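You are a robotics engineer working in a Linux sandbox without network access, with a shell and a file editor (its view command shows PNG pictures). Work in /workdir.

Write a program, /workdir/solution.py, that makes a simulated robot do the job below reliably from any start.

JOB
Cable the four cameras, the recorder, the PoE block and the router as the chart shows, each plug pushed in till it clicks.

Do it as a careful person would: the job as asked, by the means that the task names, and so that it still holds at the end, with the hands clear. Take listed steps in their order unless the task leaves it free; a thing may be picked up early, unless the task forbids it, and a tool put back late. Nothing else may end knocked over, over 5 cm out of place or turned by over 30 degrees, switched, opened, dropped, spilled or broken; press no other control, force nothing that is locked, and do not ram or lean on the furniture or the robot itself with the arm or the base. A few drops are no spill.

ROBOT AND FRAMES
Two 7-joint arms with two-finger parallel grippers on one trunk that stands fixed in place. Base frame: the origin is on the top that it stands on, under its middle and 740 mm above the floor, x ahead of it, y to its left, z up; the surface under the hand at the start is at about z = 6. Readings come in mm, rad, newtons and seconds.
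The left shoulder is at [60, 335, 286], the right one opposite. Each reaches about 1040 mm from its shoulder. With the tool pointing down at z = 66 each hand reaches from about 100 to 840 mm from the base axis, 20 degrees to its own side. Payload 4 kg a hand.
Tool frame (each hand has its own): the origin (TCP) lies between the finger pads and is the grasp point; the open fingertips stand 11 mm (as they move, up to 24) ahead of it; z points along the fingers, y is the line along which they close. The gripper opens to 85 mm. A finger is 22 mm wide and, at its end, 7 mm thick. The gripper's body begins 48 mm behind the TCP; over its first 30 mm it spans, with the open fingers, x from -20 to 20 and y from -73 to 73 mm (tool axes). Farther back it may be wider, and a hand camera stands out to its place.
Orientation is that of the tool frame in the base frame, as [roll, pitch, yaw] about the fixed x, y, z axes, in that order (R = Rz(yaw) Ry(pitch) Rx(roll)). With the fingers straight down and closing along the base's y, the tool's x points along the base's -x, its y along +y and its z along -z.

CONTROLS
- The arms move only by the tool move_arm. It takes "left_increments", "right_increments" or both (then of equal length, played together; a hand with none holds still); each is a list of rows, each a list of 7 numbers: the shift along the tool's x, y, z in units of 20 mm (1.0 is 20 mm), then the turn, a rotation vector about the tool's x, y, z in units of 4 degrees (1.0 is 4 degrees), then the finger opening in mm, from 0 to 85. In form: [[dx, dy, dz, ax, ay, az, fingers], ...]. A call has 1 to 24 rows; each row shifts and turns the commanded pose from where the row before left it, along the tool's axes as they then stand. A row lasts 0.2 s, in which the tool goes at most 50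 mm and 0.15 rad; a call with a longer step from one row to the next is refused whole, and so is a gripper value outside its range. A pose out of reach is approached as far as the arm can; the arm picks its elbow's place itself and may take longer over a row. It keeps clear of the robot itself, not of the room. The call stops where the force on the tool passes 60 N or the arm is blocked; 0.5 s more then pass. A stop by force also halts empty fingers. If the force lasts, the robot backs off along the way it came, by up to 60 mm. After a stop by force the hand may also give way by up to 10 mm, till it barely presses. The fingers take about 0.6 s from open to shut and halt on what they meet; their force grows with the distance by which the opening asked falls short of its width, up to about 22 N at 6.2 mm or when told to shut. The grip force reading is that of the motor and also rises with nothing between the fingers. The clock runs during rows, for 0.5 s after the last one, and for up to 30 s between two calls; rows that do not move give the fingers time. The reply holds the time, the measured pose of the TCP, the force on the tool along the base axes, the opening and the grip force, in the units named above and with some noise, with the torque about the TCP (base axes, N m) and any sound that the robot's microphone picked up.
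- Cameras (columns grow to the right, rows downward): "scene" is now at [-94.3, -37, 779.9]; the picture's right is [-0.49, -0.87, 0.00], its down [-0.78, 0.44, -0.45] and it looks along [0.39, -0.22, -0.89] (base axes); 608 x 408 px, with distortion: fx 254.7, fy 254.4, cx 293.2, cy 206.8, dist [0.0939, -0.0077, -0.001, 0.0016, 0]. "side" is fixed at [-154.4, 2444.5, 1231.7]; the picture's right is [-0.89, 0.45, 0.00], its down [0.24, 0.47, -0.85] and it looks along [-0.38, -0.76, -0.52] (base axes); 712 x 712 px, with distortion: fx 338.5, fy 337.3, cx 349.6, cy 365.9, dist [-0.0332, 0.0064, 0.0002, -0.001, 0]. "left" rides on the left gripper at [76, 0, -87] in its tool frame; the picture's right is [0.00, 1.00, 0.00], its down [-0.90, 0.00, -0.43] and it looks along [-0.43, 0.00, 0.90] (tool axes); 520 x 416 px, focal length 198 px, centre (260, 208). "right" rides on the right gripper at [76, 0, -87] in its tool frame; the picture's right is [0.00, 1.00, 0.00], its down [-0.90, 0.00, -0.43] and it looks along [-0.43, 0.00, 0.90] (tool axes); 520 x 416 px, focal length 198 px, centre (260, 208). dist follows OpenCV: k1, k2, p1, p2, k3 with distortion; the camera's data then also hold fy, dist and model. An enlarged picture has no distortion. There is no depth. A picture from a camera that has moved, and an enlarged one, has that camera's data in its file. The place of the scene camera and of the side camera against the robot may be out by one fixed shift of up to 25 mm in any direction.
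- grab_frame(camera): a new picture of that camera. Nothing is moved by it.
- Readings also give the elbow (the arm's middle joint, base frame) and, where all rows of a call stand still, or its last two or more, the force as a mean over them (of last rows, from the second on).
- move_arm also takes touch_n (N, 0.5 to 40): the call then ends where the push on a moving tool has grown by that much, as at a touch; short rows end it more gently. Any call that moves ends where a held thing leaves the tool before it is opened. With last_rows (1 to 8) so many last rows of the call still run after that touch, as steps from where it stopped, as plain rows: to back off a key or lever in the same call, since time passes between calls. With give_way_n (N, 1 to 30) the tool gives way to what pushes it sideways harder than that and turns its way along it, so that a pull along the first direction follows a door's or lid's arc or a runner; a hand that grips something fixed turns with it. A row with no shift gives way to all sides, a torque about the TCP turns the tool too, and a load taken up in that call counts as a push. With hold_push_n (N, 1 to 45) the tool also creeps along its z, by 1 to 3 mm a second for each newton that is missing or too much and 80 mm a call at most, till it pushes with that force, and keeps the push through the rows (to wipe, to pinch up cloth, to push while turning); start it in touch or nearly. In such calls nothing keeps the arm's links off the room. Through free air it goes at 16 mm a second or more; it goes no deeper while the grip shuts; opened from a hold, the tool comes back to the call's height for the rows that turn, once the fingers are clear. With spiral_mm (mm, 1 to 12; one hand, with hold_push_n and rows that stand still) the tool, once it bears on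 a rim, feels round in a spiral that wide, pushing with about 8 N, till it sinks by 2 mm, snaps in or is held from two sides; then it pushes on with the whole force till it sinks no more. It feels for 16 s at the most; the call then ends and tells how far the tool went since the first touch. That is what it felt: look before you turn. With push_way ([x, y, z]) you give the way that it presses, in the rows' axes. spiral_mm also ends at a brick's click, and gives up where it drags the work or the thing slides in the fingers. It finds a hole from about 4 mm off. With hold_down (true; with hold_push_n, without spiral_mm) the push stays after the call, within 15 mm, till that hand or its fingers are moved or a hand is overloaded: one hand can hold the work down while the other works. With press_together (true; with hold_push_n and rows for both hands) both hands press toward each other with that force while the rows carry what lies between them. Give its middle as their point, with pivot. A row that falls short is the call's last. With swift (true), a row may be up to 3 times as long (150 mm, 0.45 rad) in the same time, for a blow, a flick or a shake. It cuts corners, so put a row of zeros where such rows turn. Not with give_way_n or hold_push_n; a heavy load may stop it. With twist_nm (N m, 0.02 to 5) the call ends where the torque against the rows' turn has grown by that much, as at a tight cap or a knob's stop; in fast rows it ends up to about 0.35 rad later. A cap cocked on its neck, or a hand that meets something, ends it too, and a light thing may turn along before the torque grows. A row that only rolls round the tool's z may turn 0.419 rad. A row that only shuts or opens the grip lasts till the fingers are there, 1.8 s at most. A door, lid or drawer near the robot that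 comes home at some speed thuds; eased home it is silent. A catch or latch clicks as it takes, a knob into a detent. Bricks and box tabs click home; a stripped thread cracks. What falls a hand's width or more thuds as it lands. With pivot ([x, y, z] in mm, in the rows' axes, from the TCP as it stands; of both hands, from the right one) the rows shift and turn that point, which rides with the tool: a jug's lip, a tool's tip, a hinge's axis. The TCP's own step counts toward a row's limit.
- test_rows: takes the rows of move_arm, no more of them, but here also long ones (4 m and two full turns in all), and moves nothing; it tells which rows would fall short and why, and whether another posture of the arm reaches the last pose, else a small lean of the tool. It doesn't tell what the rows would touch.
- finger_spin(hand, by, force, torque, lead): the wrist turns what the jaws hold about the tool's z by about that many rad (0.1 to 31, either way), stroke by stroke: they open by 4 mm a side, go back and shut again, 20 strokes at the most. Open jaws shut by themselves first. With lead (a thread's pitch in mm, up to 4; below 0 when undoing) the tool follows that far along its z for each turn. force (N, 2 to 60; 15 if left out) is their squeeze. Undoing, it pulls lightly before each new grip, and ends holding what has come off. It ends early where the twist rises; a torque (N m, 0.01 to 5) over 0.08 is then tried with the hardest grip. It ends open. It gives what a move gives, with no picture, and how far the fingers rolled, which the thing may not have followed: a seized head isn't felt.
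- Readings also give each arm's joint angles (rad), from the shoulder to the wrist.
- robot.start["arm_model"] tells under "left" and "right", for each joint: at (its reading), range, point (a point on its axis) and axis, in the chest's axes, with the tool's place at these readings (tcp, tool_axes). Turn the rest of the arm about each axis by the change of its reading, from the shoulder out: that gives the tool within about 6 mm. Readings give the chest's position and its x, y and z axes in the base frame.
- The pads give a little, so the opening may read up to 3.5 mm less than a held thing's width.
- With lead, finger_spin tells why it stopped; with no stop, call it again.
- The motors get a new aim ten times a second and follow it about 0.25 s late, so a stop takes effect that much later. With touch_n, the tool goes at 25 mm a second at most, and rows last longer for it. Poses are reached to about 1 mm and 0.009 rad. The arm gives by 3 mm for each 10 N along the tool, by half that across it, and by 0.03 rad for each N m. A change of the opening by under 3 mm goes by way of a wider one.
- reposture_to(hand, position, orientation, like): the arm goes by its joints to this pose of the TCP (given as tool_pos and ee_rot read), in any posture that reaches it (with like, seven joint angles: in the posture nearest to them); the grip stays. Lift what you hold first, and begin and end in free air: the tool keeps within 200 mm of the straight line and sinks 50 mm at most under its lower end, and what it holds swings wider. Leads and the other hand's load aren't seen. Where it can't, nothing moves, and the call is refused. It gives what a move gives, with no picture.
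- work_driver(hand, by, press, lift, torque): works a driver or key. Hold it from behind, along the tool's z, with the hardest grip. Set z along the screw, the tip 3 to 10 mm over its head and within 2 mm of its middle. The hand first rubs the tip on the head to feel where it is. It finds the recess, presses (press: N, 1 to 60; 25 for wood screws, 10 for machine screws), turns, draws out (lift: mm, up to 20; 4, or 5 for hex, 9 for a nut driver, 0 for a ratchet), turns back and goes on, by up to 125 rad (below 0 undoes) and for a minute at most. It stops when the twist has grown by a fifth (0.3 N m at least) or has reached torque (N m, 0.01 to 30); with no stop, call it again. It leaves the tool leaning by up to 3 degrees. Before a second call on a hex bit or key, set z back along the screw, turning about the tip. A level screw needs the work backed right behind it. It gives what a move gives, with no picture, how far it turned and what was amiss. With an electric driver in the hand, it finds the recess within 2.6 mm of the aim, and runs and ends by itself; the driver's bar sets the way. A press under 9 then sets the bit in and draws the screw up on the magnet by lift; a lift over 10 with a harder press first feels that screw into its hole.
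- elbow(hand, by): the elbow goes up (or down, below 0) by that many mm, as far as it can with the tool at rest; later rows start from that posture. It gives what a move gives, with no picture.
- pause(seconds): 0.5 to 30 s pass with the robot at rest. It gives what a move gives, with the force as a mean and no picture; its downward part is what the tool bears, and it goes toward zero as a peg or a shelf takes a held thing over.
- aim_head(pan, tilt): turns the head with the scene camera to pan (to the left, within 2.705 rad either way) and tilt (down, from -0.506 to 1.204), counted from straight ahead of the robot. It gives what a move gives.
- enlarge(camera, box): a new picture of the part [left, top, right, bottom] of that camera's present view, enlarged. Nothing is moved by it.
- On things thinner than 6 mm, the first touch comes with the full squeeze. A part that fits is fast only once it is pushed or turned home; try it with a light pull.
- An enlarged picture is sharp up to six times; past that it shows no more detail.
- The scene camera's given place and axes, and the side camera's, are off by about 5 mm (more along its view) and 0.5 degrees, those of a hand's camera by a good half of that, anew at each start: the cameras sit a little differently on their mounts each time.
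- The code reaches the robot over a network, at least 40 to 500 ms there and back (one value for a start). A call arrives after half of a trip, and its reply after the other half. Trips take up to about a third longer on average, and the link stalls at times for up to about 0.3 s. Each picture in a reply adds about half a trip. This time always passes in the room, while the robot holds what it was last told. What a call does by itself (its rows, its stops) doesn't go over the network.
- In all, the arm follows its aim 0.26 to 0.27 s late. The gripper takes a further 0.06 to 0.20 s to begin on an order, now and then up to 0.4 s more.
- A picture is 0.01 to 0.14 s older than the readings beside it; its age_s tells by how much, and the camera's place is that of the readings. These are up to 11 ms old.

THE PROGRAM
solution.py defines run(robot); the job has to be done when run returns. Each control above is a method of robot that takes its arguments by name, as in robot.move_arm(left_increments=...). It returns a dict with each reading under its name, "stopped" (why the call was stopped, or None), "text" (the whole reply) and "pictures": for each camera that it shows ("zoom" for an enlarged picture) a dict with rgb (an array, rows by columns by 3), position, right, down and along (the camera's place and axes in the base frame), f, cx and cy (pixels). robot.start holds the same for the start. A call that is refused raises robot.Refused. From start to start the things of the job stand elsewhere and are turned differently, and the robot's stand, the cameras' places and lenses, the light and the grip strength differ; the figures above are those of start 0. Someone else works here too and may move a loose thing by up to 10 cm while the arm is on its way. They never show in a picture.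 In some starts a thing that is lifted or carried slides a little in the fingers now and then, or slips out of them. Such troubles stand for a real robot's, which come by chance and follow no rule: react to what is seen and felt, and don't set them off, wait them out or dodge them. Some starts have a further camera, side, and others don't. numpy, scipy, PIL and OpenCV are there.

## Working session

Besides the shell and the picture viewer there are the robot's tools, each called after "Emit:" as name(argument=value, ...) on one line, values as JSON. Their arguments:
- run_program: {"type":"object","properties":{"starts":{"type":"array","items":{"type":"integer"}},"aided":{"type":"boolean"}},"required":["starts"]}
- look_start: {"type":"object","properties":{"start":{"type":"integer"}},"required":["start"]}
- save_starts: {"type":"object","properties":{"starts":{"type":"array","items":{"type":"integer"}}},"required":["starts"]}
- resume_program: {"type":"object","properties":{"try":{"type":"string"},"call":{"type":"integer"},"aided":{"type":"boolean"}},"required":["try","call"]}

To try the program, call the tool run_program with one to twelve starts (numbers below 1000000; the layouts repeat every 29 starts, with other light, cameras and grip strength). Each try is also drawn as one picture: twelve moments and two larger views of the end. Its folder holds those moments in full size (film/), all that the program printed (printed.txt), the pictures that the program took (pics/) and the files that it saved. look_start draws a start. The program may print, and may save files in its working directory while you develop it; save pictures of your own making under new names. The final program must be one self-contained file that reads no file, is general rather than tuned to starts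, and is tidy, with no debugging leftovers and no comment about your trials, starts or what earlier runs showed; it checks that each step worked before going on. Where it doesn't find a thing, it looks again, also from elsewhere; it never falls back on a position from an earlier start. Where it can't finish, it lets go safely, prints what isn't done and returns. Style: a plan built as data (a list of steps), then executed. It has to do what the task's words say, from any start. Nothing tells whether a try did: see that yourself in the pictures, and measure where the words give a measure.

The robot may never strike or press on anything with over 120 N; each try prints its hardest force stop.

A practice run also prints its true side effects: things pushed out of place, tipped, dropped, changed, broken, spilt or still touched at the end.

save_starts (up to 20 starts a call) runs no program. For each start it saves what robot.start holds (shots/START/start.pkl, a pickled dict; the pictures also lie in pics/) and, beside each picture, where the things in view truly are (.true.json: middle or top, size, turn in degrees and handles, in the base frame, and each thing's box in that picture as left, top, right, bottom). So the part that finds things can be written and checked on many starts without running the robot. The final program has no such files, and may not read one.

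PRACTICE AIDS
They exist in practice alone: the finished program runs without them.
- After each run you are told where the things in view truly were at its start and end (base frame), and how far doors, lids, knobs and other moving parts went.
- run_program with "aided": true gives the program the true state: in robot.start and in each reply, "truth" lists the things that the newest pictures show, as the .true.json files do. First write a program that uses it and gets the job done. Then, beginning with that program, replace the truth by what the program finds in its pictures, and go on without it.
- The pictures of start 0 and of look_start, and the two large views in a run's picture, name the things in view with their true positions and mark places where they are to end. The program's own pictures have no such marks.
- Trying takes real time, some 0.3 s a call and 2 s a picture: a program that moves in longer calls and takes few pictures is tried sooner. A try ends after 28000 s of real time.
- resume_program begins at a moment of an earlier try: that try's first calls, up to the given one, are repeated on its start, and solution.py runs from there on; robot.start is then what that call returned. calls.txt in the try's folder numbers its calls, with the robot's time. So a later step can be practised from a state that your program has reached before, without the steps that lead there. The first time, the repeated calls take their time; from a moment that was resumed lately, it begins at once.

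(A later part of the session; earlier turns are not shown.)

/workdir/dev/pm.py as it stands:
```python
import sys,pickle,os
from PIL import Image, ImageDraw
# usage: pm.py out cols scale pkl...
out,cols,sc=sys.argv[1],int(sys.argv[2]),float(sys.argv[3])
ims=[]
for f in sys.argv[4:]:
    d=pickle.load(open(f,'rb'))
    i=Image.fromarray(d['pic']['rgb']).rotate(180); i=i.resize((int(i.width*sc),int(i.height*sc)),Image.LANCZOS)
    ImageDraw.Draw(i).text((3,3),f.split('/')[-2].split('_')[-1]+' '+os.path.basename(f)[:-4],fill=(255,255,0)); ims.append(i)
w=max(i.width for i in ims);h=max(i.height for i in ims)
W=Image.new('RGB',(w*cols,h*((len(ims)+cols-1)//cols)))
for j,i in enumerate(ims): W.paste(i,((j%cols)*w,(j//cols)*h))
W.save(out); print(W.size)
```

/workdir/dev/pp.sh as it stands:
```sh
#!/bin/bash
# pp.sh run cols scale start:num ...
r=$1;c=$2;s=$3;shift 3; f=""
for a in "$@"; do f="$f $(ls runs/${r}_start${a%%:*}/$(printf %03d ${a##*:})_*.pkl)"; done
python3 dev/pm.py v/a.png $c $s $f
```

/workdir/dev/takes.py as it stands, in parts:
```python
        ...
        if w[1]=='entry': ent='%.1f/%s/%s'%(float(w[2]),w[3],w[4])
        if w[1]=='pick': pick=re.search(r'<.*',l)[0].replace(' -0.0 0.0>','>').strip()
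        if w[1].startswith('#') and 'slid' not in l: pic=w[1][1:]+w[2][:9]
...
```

View /workdir/v/a.png

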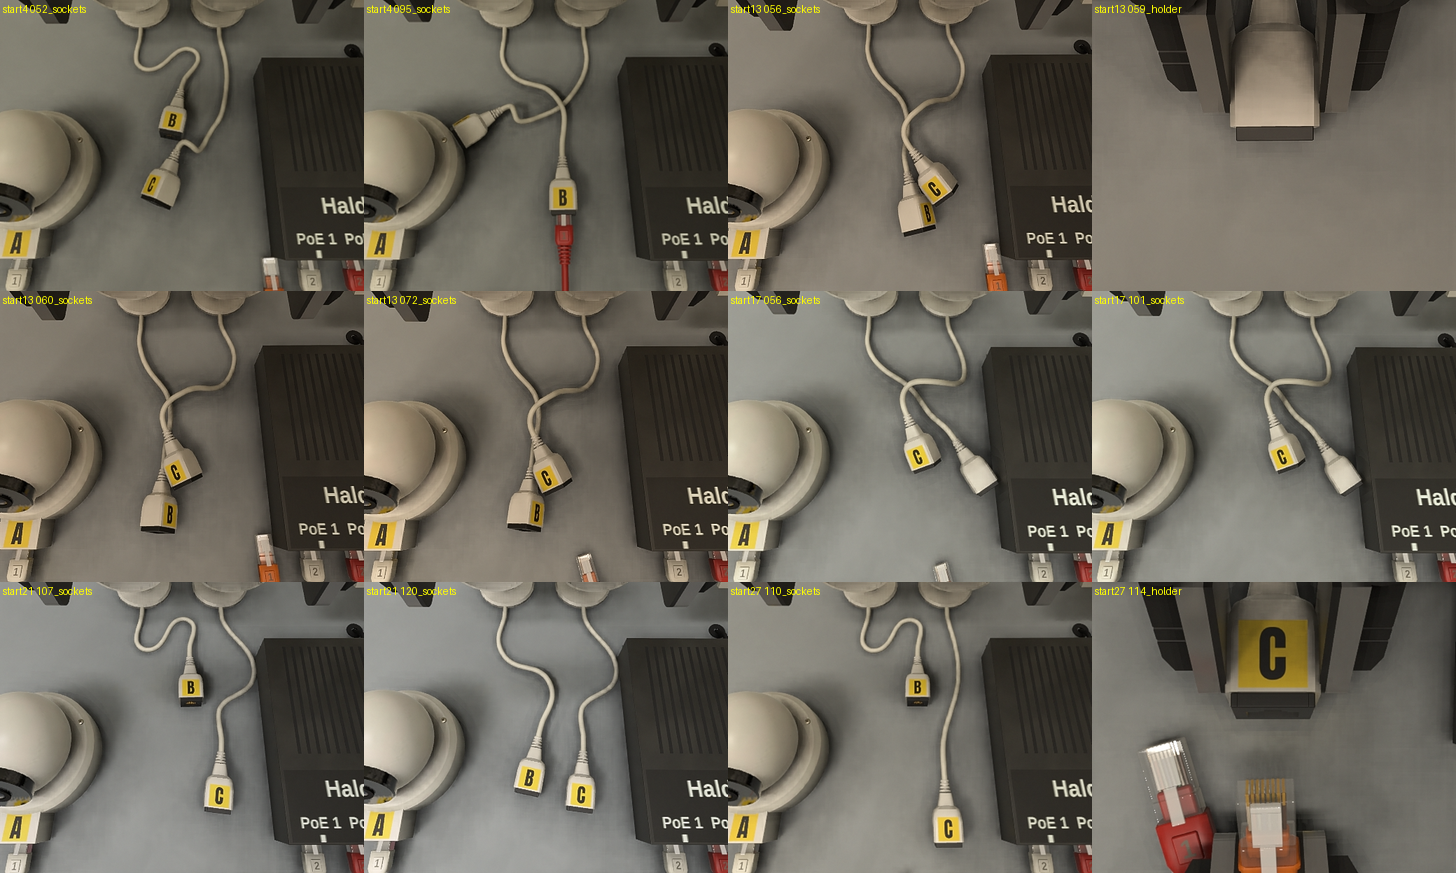

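```bash
cd /workdir; for s in 14 19; do echo -n "$s: "; grep "#" runs/028_start$s/log.txt | grep -E "socket|holder|raised|parted" | awk '{printf "%s@%d%s ", substr($2,2), $1, substr($3,1,1) (length($3)==7?"S":"")}'; echo; done; grep -h "PULLED\|SLIDE" runs/028_start*/log.txt | cut -c1-100; dev/pp.sh 028 5 0.58 4:14 4:15 4:16 4:17 4:52 13:14 13:15 13:16 13:17 13:56 17:14 17:15 17:16 17:17 17:56 14:14 14:15 14:16 14:17 14:44 19:14 19:15 19:16 19:17 19:35
```

```text
14: 14@130sS 15@137s 16@151r 17@157p 47@545sS 48@553s 50@597sS 51@604s 52@619r 53@624p 54@636sS 55@643s 56@682h 58@692h 
19: 14@123sS 15@139s 16@151r 17@156p 33@356sS 34@367s 35@399h 37@409h 101@1281sS 102@1288s 103@1324h 105@1327h 107@1726h 
 139.6 PULLED True True
 157.3 PULLED True True
 624.6 PULLED True True
 153.3 PULLED True True
 156.2 PULLED True True
 133.6 PULLED True True
 113.7 SLIDE 35.35 50.38 [-15.0, 45.0, 0.0] [-1.21, 0.5, -0.59]
(1505, 1205)
```

View /workdir/v/a.png

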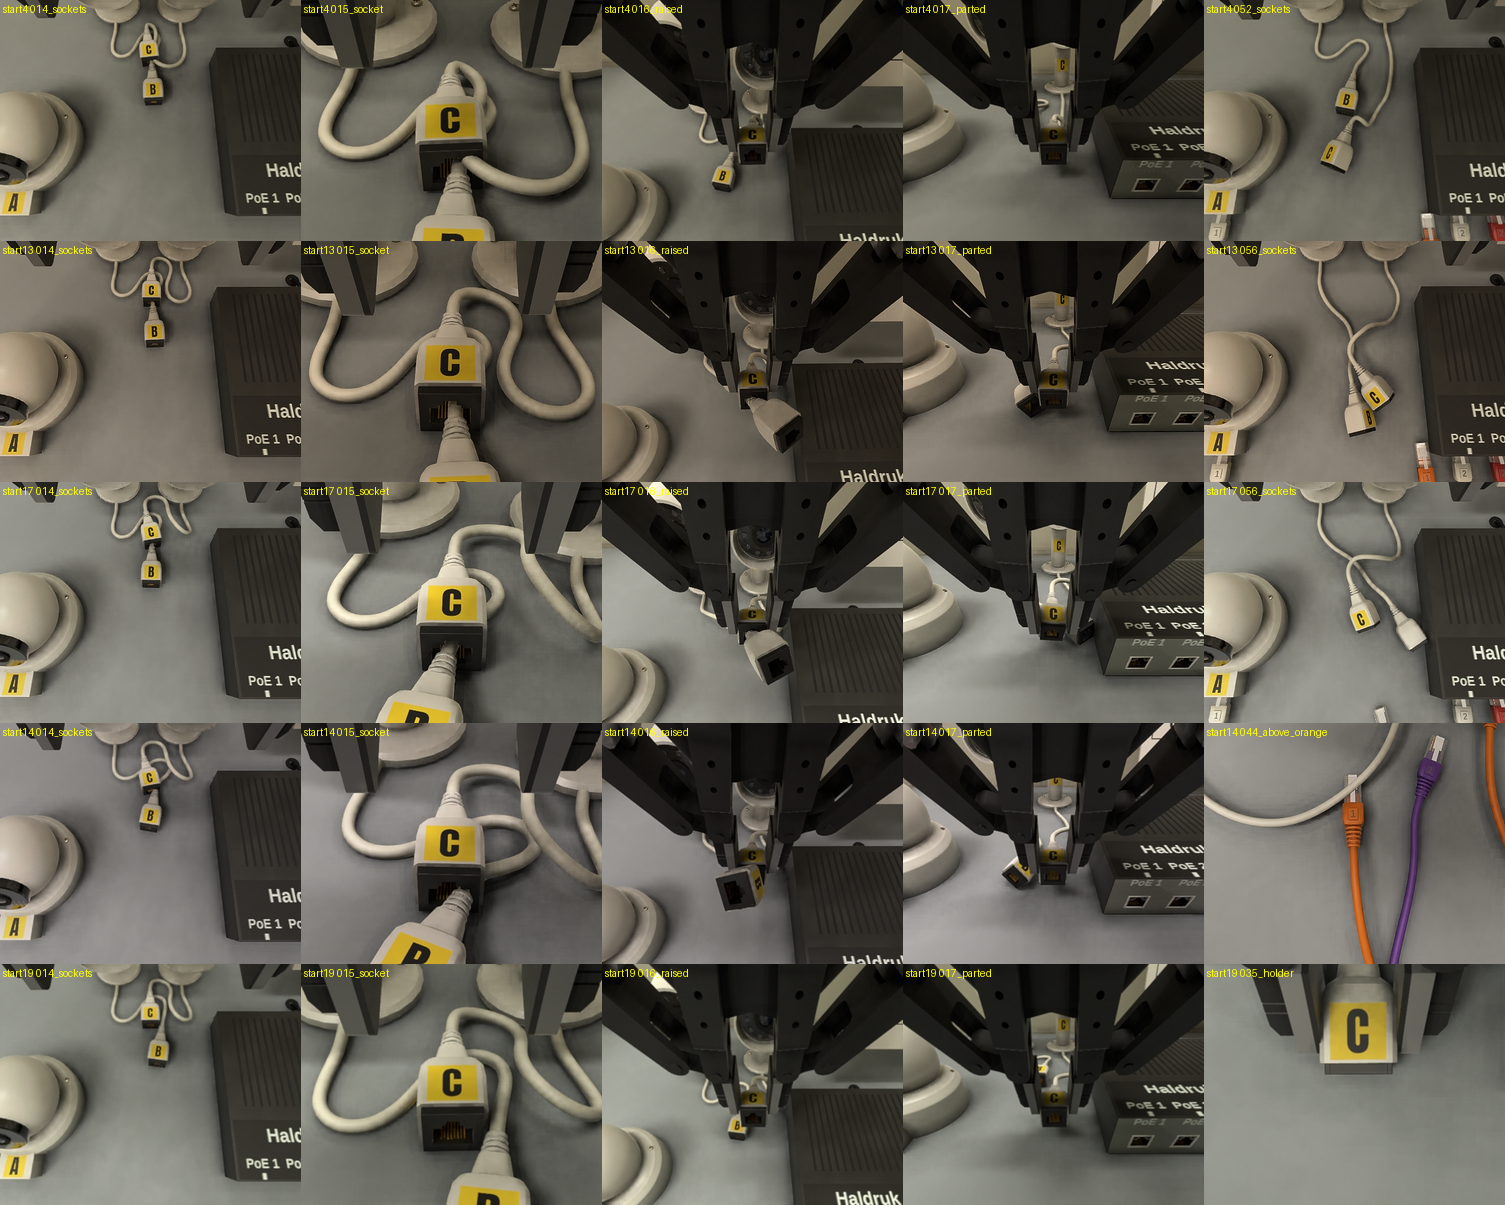

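```bash
cd /workdir; grep -E "#|RELAY|pick|inspect" runs/028_start14/log.txt | awk '$1>915 && $1<1300' | sed 's/ -0.0 0.0>/>/g' | cut -c1-110 | head -34; grep "#" runs/028_start14/log.txt | head -13 | tail -3; grep -E "#|plugs" runs/028_start2/log.txt | awk '$1>1270 && $1<1412' | cut -c1-100
```

```text
 921.7 #71 survey
 929.6 #72 survey
 929.6 pick 6.0 camera B <-163.0 -225.9 5.1 | 54.6> boot None
 947.2 #73 above_red
 950.4 #74 behind_red
 950.4 inspect red <-163.3 -226.0 7.9 | 56.4 -1.6 7.9> 0.31 0.17 0.14
 950.4 RELAY left 5 0.0 to <-61.4 -85.4 5.1 | 0.0> camera B
 971.7 #75 survey
 980.6 #76 survey
 984.3 #77 survey
 984.3 pick 10.0 camera B <-163.6 -226.4 5.1 | 54.9> boot None
 997.4 #78 above_red
1000.3 #79 behind_red
1000.3 inspect red <-161.4 -219.5 14.9 | 59.4 12.7 1.4> 0.45 0.38 0.14
1000.3 RELAY left 5 0.0 to <-128.0 -146.0 5.1 | -0.0> camera B
1082.7 #80 survey
1102.9 #81 survey
1102.9 pick 0.35 recorder PoE 2 <-120.7 -237.9 5.1 | 6.0> boot ('right', 0)
1108.5 #82 above_red
1111.6 #83 behind_red
1111.6 inspect red <-120.9 -238.3 5.0 | 3.7 13.2 10.8> 0.52 0.37 0.09
1111.6 RELAY right 5 0.0 to <-164.3 -69.3 5.1 | -0.0> recorder PoE 2
1177.2 #84 survey
1177.2 pick 0.44 recorder PoE 2 <-164.3 -66.2 5.1 | 6.2> boot ('right', 0)
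1184.8 #85 above_red
1188.1 #86 behind_red
1188.1 inspect red <-163.8 -66.4 6.8 | 3.1 4.1 -0.8> 0.52 0.47 0.12
1188.1 RELAY right 5 0.0 to <-164.0 64.6 5.1 | -0.0> recorder PoE 2
1253.7 #87 survey
1253.7 pick 0.38 recorder PoE 2 <-166.2 64.4 5.1 | 3.0> boot ('right', 0)
1259.9 #88 above_red
1263.0 #89 behind_red
1263.0 inspect red <-164.6 65.4 6.7 | 4.3 -17.7 0.9> 0.53 0.45 0.19
1263.0 RELAY right 5 0.0 to <-163.9 -79.4 5.1 | -0.0> recorder PoE 2
  89.2 #11 survey
  98.0 #12 survey
 123.7 #13 survey
1270.5 #88 survey
1270.5 plugs black []
1283.3 #89 survey
1283.3 plugs black [(0.67, <-148.7 -559.0 3.3 | -9.2 -0.0 0.0>), (0.42, <-138.9 -467.1 3.3 | -10.3 -
1291.8 #90 above_black
1295.0 #91 behind_black
1305.0 #92 held_black
1355.9 #93 held_black
1371.5 #94 survey
1371.5 plugs black []
1379.0 #95 survey
1379.0 plugs black []
1391.9 #96 survey
1391.9 plugs black [(0.54, <-53.5 -107.3 3.3 | 22.3 -0.0 0.0>)]
```

```bash
cd /workdir; wc src/*.py; cat dev/b.sh
```

```text
   260   1427  11732 src/a_base.py
   124    815   6831 src/b_pattern.py
    97    702   5328 src/c_plugs.py
    52    368   2741 src/c_sockets.py
   102    704   5086 src/c_things.py
   312   1933  17408 src/d_arm.py
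    96    626   5513 src/e_scene.py
   227   1508  11297 src/f_holds.py
   757   4514  39534 src/g_job.py
    11     38    423 src/y_dev.py
    30    154   1350 src/z_exp.py
    23     49   1208 src/z_survey.py
  2091  12838 108451 total
#!/bin/bash
cd /workdir; dev/build.sh src/e_scene.py src/f_holds.py src/g_job.py "$@" && python3 dev/lint.py
```

```bash
cd /workdir; cat src/a_base.py src/b_pattern.py
```

```text
"""Cables four cameras, a recorder, a PoE block and a router with six patch leads.

The hand cameras find everything. Lengths are in mm and, unless said otherwise, angles in degrees.
A thing's own frame has x along the way a plug goes in, y to the left and z up.
"""
import itertools
import pickle  #dev
import re
import time  #dev
from collections import namedtuple
from contextlib import suppress

import cv2
import numpy as np
from scipy import ndimage
from scipy.optimize import least_squares
from scipy.spatial.distance import cdist
from scipy.spatial.transform import Rotation

X, Y, Z = np.eye(3)
DOWN = np.diag([-1.0, 1.0, -1.0])
LOG = []  #dev
def note(*a):  #dev
    with open('log.txt', 'a') as f:  #dev
        print('%6.1f' % (LOG[0].reply['time'] if LOG else 0), *[np.round(x, 2).tolist() if isinstance(x, (np.ndarray, float, np.floating)) else x for x in a], file=f)  #dev

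def keep(view, name, **more):  #dev
    keep.n = getattr(keep, 'n', 0) + 1  #dev
    note('#%d' % keep.n, name)  #dev
    row = LOG[0].row  #dev
    pickle.dump(dict(view.kept, row=row and (row.p, row.R), truth=LOG[0].reply.get('truth'), time=LOG[0].reply['time'], **more), open('%03d_%s.pkl' % (keep.n, name.replace(' ', '')), 'wb'))  #dev


class Trouble(Exception):
    """A step didn't work; the plan may try it again."""


# ---------------------------------------------------------------- geometry

def turn(axis, degrees):
    return Rotation.from_rotvec(np.radians(degrees) * np.asarray(axis, float)).as_matrix()


def angle_of(R):
    return np.degrees(np.arccos(np.clip((np.trace(R) - 1) / 2, -1, 1)))


def wrapped(degrees):
    return (degrees + 180) % 360 - 180


class Pose:
    def __init__(self, p=(0, 0, 0), R=np.eye(3)):
        self.p, self.R = np.array(p, float), R
    def __repr__(self):  #dev
        return '<%.1f %.1f %.1f | %.1f %.1f %.1f>' % (*self.p, *self.angles)  #dev

    @staticmethod
    def at(p, heading=0.0, dip=0.0, roll=0.0):
        return Pose(p, Rotation.from_euler('ZYX', [heading, dip, roll], degrees=True).as_matrix())

    @property
    def angles(self):
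        """Heading, dip (nose down) and roll."""
        R = self.R
        return np.degrees([np.arctan2(R[1, 0], R[0, 0]), -np.arcsin(np.clip(R[2, 0], -1, 1)),
                           np.arctan2(R[2, 1], R[2, 2])])

    @property
    def heading(self):
        return self.angles[0]

    def __mul__(self, other):
        return Pose(self.p + self.R @ other.p, self.R @ other.R)

    def __call__(self, points):
        return self.p + np.asarray(points, float) @ self.R.T

    def inverse(self):
        return Pose(-self.R.T @ self.p, self.R.T)

    def moved(self, x=0.0, y=0.0, z=0.0):
        """Shifted along the base's axes."""
        return Pose(self.p + [x, y, z], self.R)

    def ahead(self, x=0.0, y=0.0, z=0.0):
        """Shifted along its own axes."""
        return Pose(self([x, y, z]), self.R)

    def at_height(self, z):
        return self.moved(z=z - self.p[2])

    def level(self):
        return Pose.at(self.p, self.heading)

    def between(self, goal, part):
        swing = Rotation.from_matrix(self.R.T @ goal.R).as_rotvec()
        return Pose(self.p + (goal.p - self.p) * part, self.R @ Rotation.from_rotvec(swing * part).as_matrix())

    def nearest_towards(self, goal, pose):
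        """The pose on the line to the goal that is nearest to the given one."""
        way = goal.p - self.p
        return self.between(goal, (pose.p - self.p) @ way / max(way @ way, 1e-6))

    def towards(self, goal, mm, degrees):
        """Even steps to the goal, none longer than mm or degrees."""
        swing = Rotation.from_matrix(self.R.T @ goal.R).as_rotvec()
        n = int(np.ceil(max(np.linalg.norm(goal.p - self.p) / mm, np.degrees(np.linalg.norm(swing)) / degrees, 1e-6)))
        parts = np.arange(1, n + 1) / n
        turns = Rotation.from_rotvec(np.outer(parts, swing)).as_matrix()
        return [Pose(self.p + (goal.p - self.p) * u, self.R @ r) for u, r in zip(parts, turns)]


def hand_at(p, heading=0.0, lean=0.0):
    """The fingers point down, or by lean along the heading; the camera trails behind them."""
    return Pose(p, turn(Z, heading) @ turn(Y, -lean) @ DOWN)


SWIVELS = np.radians(np.arange(-64, 65, 4))   # of the elbow from its top, about the line from shoulder to wrist


def turned_then_bent(turns, bends):
    """Rotations about z and then about the new y, for arrays of angles (rad)."""
    a, b, c, d = np.cos(turns), np.sin(turns), np.cos(bends), np.sin(bends)
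    return np.stack([a * c, -b, a * d, b * c, a, b * d, -d, 0 * a, c], -1).reshape(*a.shape, 3, 3)


class Chain:
    """An arm's kinematics, from the robot's own model of it."""

    def __init__(self, model, chest):
        self.at = np.array(model['at'])
        self.low, self.high = np.array(model['range']).T
        self.axes = np.array(model['axis'], float)
        self.axes /= np.linalg.norm(self.axes, axis=1)[:, None]
        self.points = np.vstack([model['point'], model['tcp']]) + chest
        self.tool = Rotation.from_matrix(np.array(model['tool_axes']).T).as_matrix()
        points, axes, upright = self.forward(np.zeros(7))
        self.signs, self.upright = np.sign(axes.sum(1)), upright.R
        self.shoulder = np.append(points[0, :2], points[1, 2])
        self.lengths = np.diff(points[1::2, 2])
        self.cranks = np.diff(points[0:5:2, 1])   # how far upper arm and forearm are set off sideways

    def forward(self, q):
        """The joints' points and axes, and the tool's pose."""
        R, t, points, axes = np.eye(3), np.zeros(3), [], []
        turns = Rotation.from_rotvec(self.axes * (q - self.at)[:, None]).as_matrix()
        for axis, point, r in zip(self.axes, self.points, turns):
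            points.append(R @ point + t)
            axes.append(R @ axis)
            t, R = t + R @ (point - r @ point), R @ r
        points.append(R @ self.points[7] + t)
        return np.array(points), np.array(axes), Pose(points[7], R @ self.tool)

    def postures(self, poses):
        """Joint angles by pose, branch of shoulder and wrist, and swivel; and the elbow's place by pose and swivel."""
        upper, fore, hand = self.lengths
        turns = np.array([[[pose.R] * len(SWIVELS)] * 2 for pose in poses])
        wrists = aims = np.array([[[pose.p]] for pose in poses]) - hand * turns[..., 2] - self.shoulder
        for _ in range(2):
            span = np.linalg.norm(aims, axis=-1, keepdims=True)
            way = aims / span
            up = (Z - way * way[..., 2:]) / np.linalg.norm(way[..., :2], axis=-1, keepdims=True)
            out = np.cos(SWIVELS)[:, None] * up + np.sin(SWIVELS)[:, None] * np.cross(way, up)
            along = np.clip((span ** 2 + upper ** 2 - fore ** 2) / (2 * span * upper), -1, 1)
            elbows = upper * (way * along + out * np.sqrt(1 - along ** 2))
            q, frames = [], [np.eye(3)]
            for link in (elbows, aims - elbows, turns[..., 2]):
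                x, y, z = np.moveaxis((link[..., None] * frames[-1]).sum(-2), -1, 0)
                q += [np.arctan2(y, x), np.arctan2(np.hypot(x, y), z)]
                frames.append(frames[-1] @ turned_then_bent(*q[-2:]))
            aims = wrists - self.cranks[0] * frames[1][..., 1] * [[[1]], [[-1]]] - self.cranks[1] * frames[2][..., 1]
        roll = frames[-1].swapaxes(-1, -2) @ turns @ self.upright.T
        q = np.stack([*q, np.arctan2(roll[..., 1, 0], roll[..., 0, 0])], -1).repeat(2, axis=1)
        flips = np.array([[[a, 0, a, 0, b, 0, b]] for a in (0, 1) for b in (0, 1)])
        q = (q + np.pi * flips) * np.array([[[1, a, 1, 1, 1, b, 1]] for a in (1, -1) for b in (1, -1)])
        return np.radians(wrapped(np.degrees(q) * self.signs)), self.shoulder + elbows[:, 0]

    def follow(self, q, goal):
        """The posture that the arm comes to by itself when its tool goes to the goal."""
        points, axes, tool = self.forward(q)
        for step in (*tool.towards(goal, 20, 4), goal):
            J = np.vstack([np.cross(axes, points[7] - points[:7]).T / 1000, axes.T])
            miss = np.append((step.p - tool.p) / 1000, Rotation.from_matrix(step.R @ tool.R.T).as_rotvec())
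            q = q + J.T @ np.linalg.solve(J @ J.T + 1e-5 * np.eye(6), miss)
            points, axes, tool = self.forward(q)
        return q


# ---------------------------------------------------------------- pictures

CAMERA = Pose([76, 0, -87], np.array([[0, 1, 0], [-0.9028, 0, -0.43], [-0.43, 0, 0.9028]]).T)


def fingertips(opening):
    """How far the fingertips stand ahead of the tool's origin."""
    return 24.5 - 13.5 * (opening / 85) ** 2


class View:
    """A hand camera's picture, placed in the base frame."""

    def __init__(self, picture, opening, correction=Pose(), shift=np.zeros(3)):
        axes = np.array([picture['right'], picture['down'], picture['along']], float).T
        self.given = Pose(picture['position'], Rotation.from_matrix(axes).as_matrix())
        self.camera = self.given.moved(*shift) * correction
        self.tool = self.given.moved(*shift) * CAMERA.inverse()
        self.picture, self.rgb, self.opening, self.blurred = picture, picture['rgb'], opening, {}
        self.kept = dict(pic=picture, opening=opening, corr=(correction.p, correction.R), shift=shift)  #dev
        self.f, self.centre = picture['f'], np.array([picture['cx'], picture['cy']]) - 0.5

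    def project(self, points):
        seen = (points - self.camera.p) @ self.camera.R
        return seen[..., :2] / np.maximum(seen[..., 2:], 1.0) * self.f + self.centre

    def cast(self, point, z):
        """Where a point seems to lie on the level z."""
        ray = point - self.camera.p
        return self.camera.p + ray * (z - self.camera.p[2]) / ray[2]

    def sample(self, image, points):
        uv = self.project(points).astype(np.float32)
        return cv2.remap(image, uv[..., 0], uv[..., 1], cv2.INTER_LINEAR, borderMode=cv2.BORDER_REPLICATE)

    def shows(self, points):
        """Which points lie in the picture and aren't behind the fingers."""
        uv = self.project(points)
        shown = (uv > 0).all(-1) & (uv < np.array(self.rgb.shape[1::-1]) - 1).all(-1)
        eye = self.tool.inverse()(self.camera.p)
        ray = self.tool.inverse()(points) - eye
        for side in (11.0, -11.0):
            part = (side - eye[0]) / np.minimum(ray[..., 0], -1e-6)
            behind_tip = fingertips(self.opening) + 1 - (eye[2] + part * ray[..., 2])
            beside = np.abs(eye[1] + part * ray[..., 1]) - self.opening / 2
            shown &= (part > 1) | (behind_tip < 0) | (beside > 10 + behind_tip) | ((beside < -1) & (behind_tip < 55))
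        return shown

    def logs(self, blur=0.0):
        """Logarithms of red, green and blue: their differences don't depend on the light."""
        blur = round(blur, 1)
        if blur not in self.blurred:
            image = self.rgb.astype(np.float32)
            self.blurred[blur] = np.log((cv2.GaussianBlur(image, (0, 0), blur) if blur else image) + 10)
        return self.blurred[blur]


class Plan:
    """A picture of a level as seen from above: rows run along x, columns along y."""

    def __init__(self, low, high, z, grain):
        self.low, self.grain = np.array(low, float), grain
        x, y = np.meshgrid(np.arange(low[0], high[0], grain), np.arange(low[1], high[1], grain), indexing='ij')
        self.points = np.stack([x, y, np.full_like(x, z)], -1)

    def value(self, image, points):
        cells = (np.asarray(points)[..., :2] - self.low) / self.grain
        return ndimage.map_coordinates(image.astype(np.float32), np.moveaxis(cells, -1, 0), order=1)

    def of(self, view):
        return view.sample(view.logs(), self.points), view.shows(self.points)


def grid(x, y):
    """Level points, 1 mm apart, over the two ranges."""
    return np.stack(np.meshgrid(np.arange(*x), np.arange(*y), [0]), -1).reshape(-1, 3)


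BRIGHT = np.array([1.0, 1.0, 1.0]) / 3
YELLOW = np.array([0.5, 0.5, -1.0])
BLUE = np.array([-1.0, 0.0, 1.0])


class Pattern:
    """The edges of a thing, each with the change of colour that one expects when crossing it inwards."""

    def __init__(self):
        self.points, self.inward, self.facing, self.cues = (np.zeros((0, 3)) for _ in range(4))

    def edge(self, start, end, inward, facing, cue, spacing):
        n = max(2, round(np.linalg.norm(np.subtract(end, start)) / spacing))
        points = start + np.outer((np.arange(n) + 0.5) / n, np.subtract(end, start))
        self.points = np.vstack([self.points, points])
        self.inward = np.vstack([self.inward, np.tile(inward, (n, 1))])
        self.facing = np.vstack([self.facing, np.tile(facing, (n, 1))])
        self.cues = np.vstack([self.cues, np.tile(cue, (n, 1))])
        return self

    def panel(self, x, y, z, cue, spacing, sides='+-lr'):
        """A rectangle on top (z is a number) or in front (x is a number); the other two are ranges.

        Its sides are l and r along y, and + and - along the other range.
        """
        on_top = np.ndim(z) == 0
        way, facing, span = (X, Z, x) if on_top else (Z, -X, z)
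        level = Z * z if on_top else X * x
        for side, value, inward in (('-', span[0], way), ('+', span[1], -way)):
            if side in sides:
                self.edge(level + way * value + Y * y[0], level + way * value + Y * y[1], inward, facing, cue, spacing)
        for side, value, inward in (('r', y[0], Y), ('l', y[1], -Y)):
            if side in sides:
                self.edge(level + Y * value + way * span[0], level + Y * value + way * span[1], inward, facing, cue, spacing)
        return self

    def scores(self, views, pose, changes, gap):
        """How well the views agree, from -1 to 1, with the pose changed by each (x, y, z, roll, dip, heading)."""
        middle = self.points.mean(0)
        turns = pose.R @ Rotation.from_rotvec(np.radians(changes[:, 3:])).as_matrix()
        middles = pose(middle + changes[:, :3])[:, None]
        total = np.zeros(len(changes))
        for view in views:
            sight = pose.inverse()(view.camera.p) - self.points
            seen = (sight * self.facing).sum(1) > 0.1 * np.linalg.norm(sight, axis=1)
            if not seen.any():
                continue
            pixel = np.linalg.norm(sight, axis=1).mean() / view.f
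            image = view.logs(max(0.6, 0.5 * gap / pixel))
            inner, outer = (middles + (self.points - middle + side * gap * self.inward)[seen] @ turns.transpose(0, 2, 1)
                            for side in (1, -1))
            step = ((view.sample(image, inner) - view.sample(image, outer)) * self.cues[seen]).sum(-1)
            total += (step / (np.abs(step) + 0.2) * view.shows(inner)).mean(1)
        return total / len(views)

    def changed(self, pose, change):
        middle = self.points.mean(0)
        swing = Rotation.from_rotvec(np.radians(change[3:])).as_matrix()
        return pose * Pose(middle + change[:3] - swing @ middle, swing)

    def fit(self, views, pose, ranges, gaps, samples=320):
        """The best pose within the ranges around the given one, and its score; each gap is a finer search."""
        random = np.random.default_rng(0)
        ranges = np.array(ranges, float)
        size = self.points.var(0)
        per_mm = np.append(np.ones(3), np.degrees(1 / np.sqrt(size.sum() - size + 1)))
        changes = random.uniform(-ranges, ranges, (samples * 5, 6))
        for gap in gaps:
            for spread in (0.8, 0.5, 0.3, 0.15):
                best = changes[np.argsort(-self.scores(views, pose, changes, gap))[:samples // 16]]
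                noise = random.normal(0, np.minimum(ranges / 2, gap * per_mm) * spread, (samples, 6))
                noise[::16] = 0
                changes = np.clip(np.repeat(best, 16, 0) + noise, -ranges, ranges)
        scores = self.scores(views, pose, changes, gaps[-1])
        best = changes[np.argsort(-scores)[:12]]
        alike = (np.abs(best - best[0]) < gaps[-1] * per_mm).all(1)
        return self.changed(pose, best[alike].mean(0)), scores.max()

    def edges_seen(self, view, pose, reach):
        """For the points whose edge shows within reach: their indices, pixels, and the edge's normal in mm a pixel."""
        steps = np.linspace(-reach, reach, 25)
        lines = pose(self.points[:, None] + steps[:, None] * self.inward[:, None])
        colours = np.exp(view.sample(view.logs(0.7), lines))
        slopes = np.gradient((colours / colours.mean(1, keepdims=True) * self.cues[:, None]).sum(-1), axis=1)
        weights = np.maximum(slopes - 0.6 * slopes.max(1, keepdims=True), 0) + 1e-9
        offsets = weights @ steps / weights.sum(1)
        sight = pose.inverse()(view.camera.p) - self.points
        good = np.flatnonzero((np.maximum(slopes, 0).sum(1) > 0.12) & (slopes.sum(1) > 0.06) & view.shows(lines[:, 12])
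                              & (weights @ steps ** 2 / weights.sum(1) - offsets ** 2 < (reach / 3) ** 2)
                              & ((sight * self.facing).sum(1) > 0.1 * np.linalg.norm(sight, axis=1)))
        points = (self.points + offsets[:, None] * self.inward)[good]
        pixels = view.project(pose(points))
        along = view.project(pose(points + np.cross(self.inward, self.facing)[good])) - pixels
        normals = along[:, ::-1] * [1, -1] / np.linalg.norm(along, axis=1, keepdims=True)
        return good, pixels, normals * np.linalg.norm(sight[good], axis=1, keepdims=True) / view.f

    def refine(self, views, pose, expected, doubts, reaches=(0.9, 0.5)):
        """Lays the edges on those in the views, weighed against an expected pose with its six doubts.

        Gives the pose, and the share of the edges that agree with it.
        """
        middle = self.points.mean(0)

        def misses(change):
            moved = self.changed(pose, change)
            off = expected.inverse() * moved
            turned = np.degrees(Rotation.from_matrix(off.R).as_rotvec())
            edges = [((view.project(moved(self.points[good])) - pixels) * normals).sum(1) / 0.2
                     for view, (good, pixels, normals) in zip(views, seen)]
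            edges = np.concatenate(edges)
            return np.concatenate([np.append(off(middle) - middle, turned) / doubts, edges / (1 + edges ** 2) ** 0.25])

        for reach in reaches:
            seen = [self.edges_seen(view, pose, reach) for view in views]
            result = least_squares(misses, np.zeros(6))
            pose = self.changed(pose, result.x)
        return pose, (np.abs(result.fun[6:]) < 1).sum() / (len(self.points) * len(views))
```

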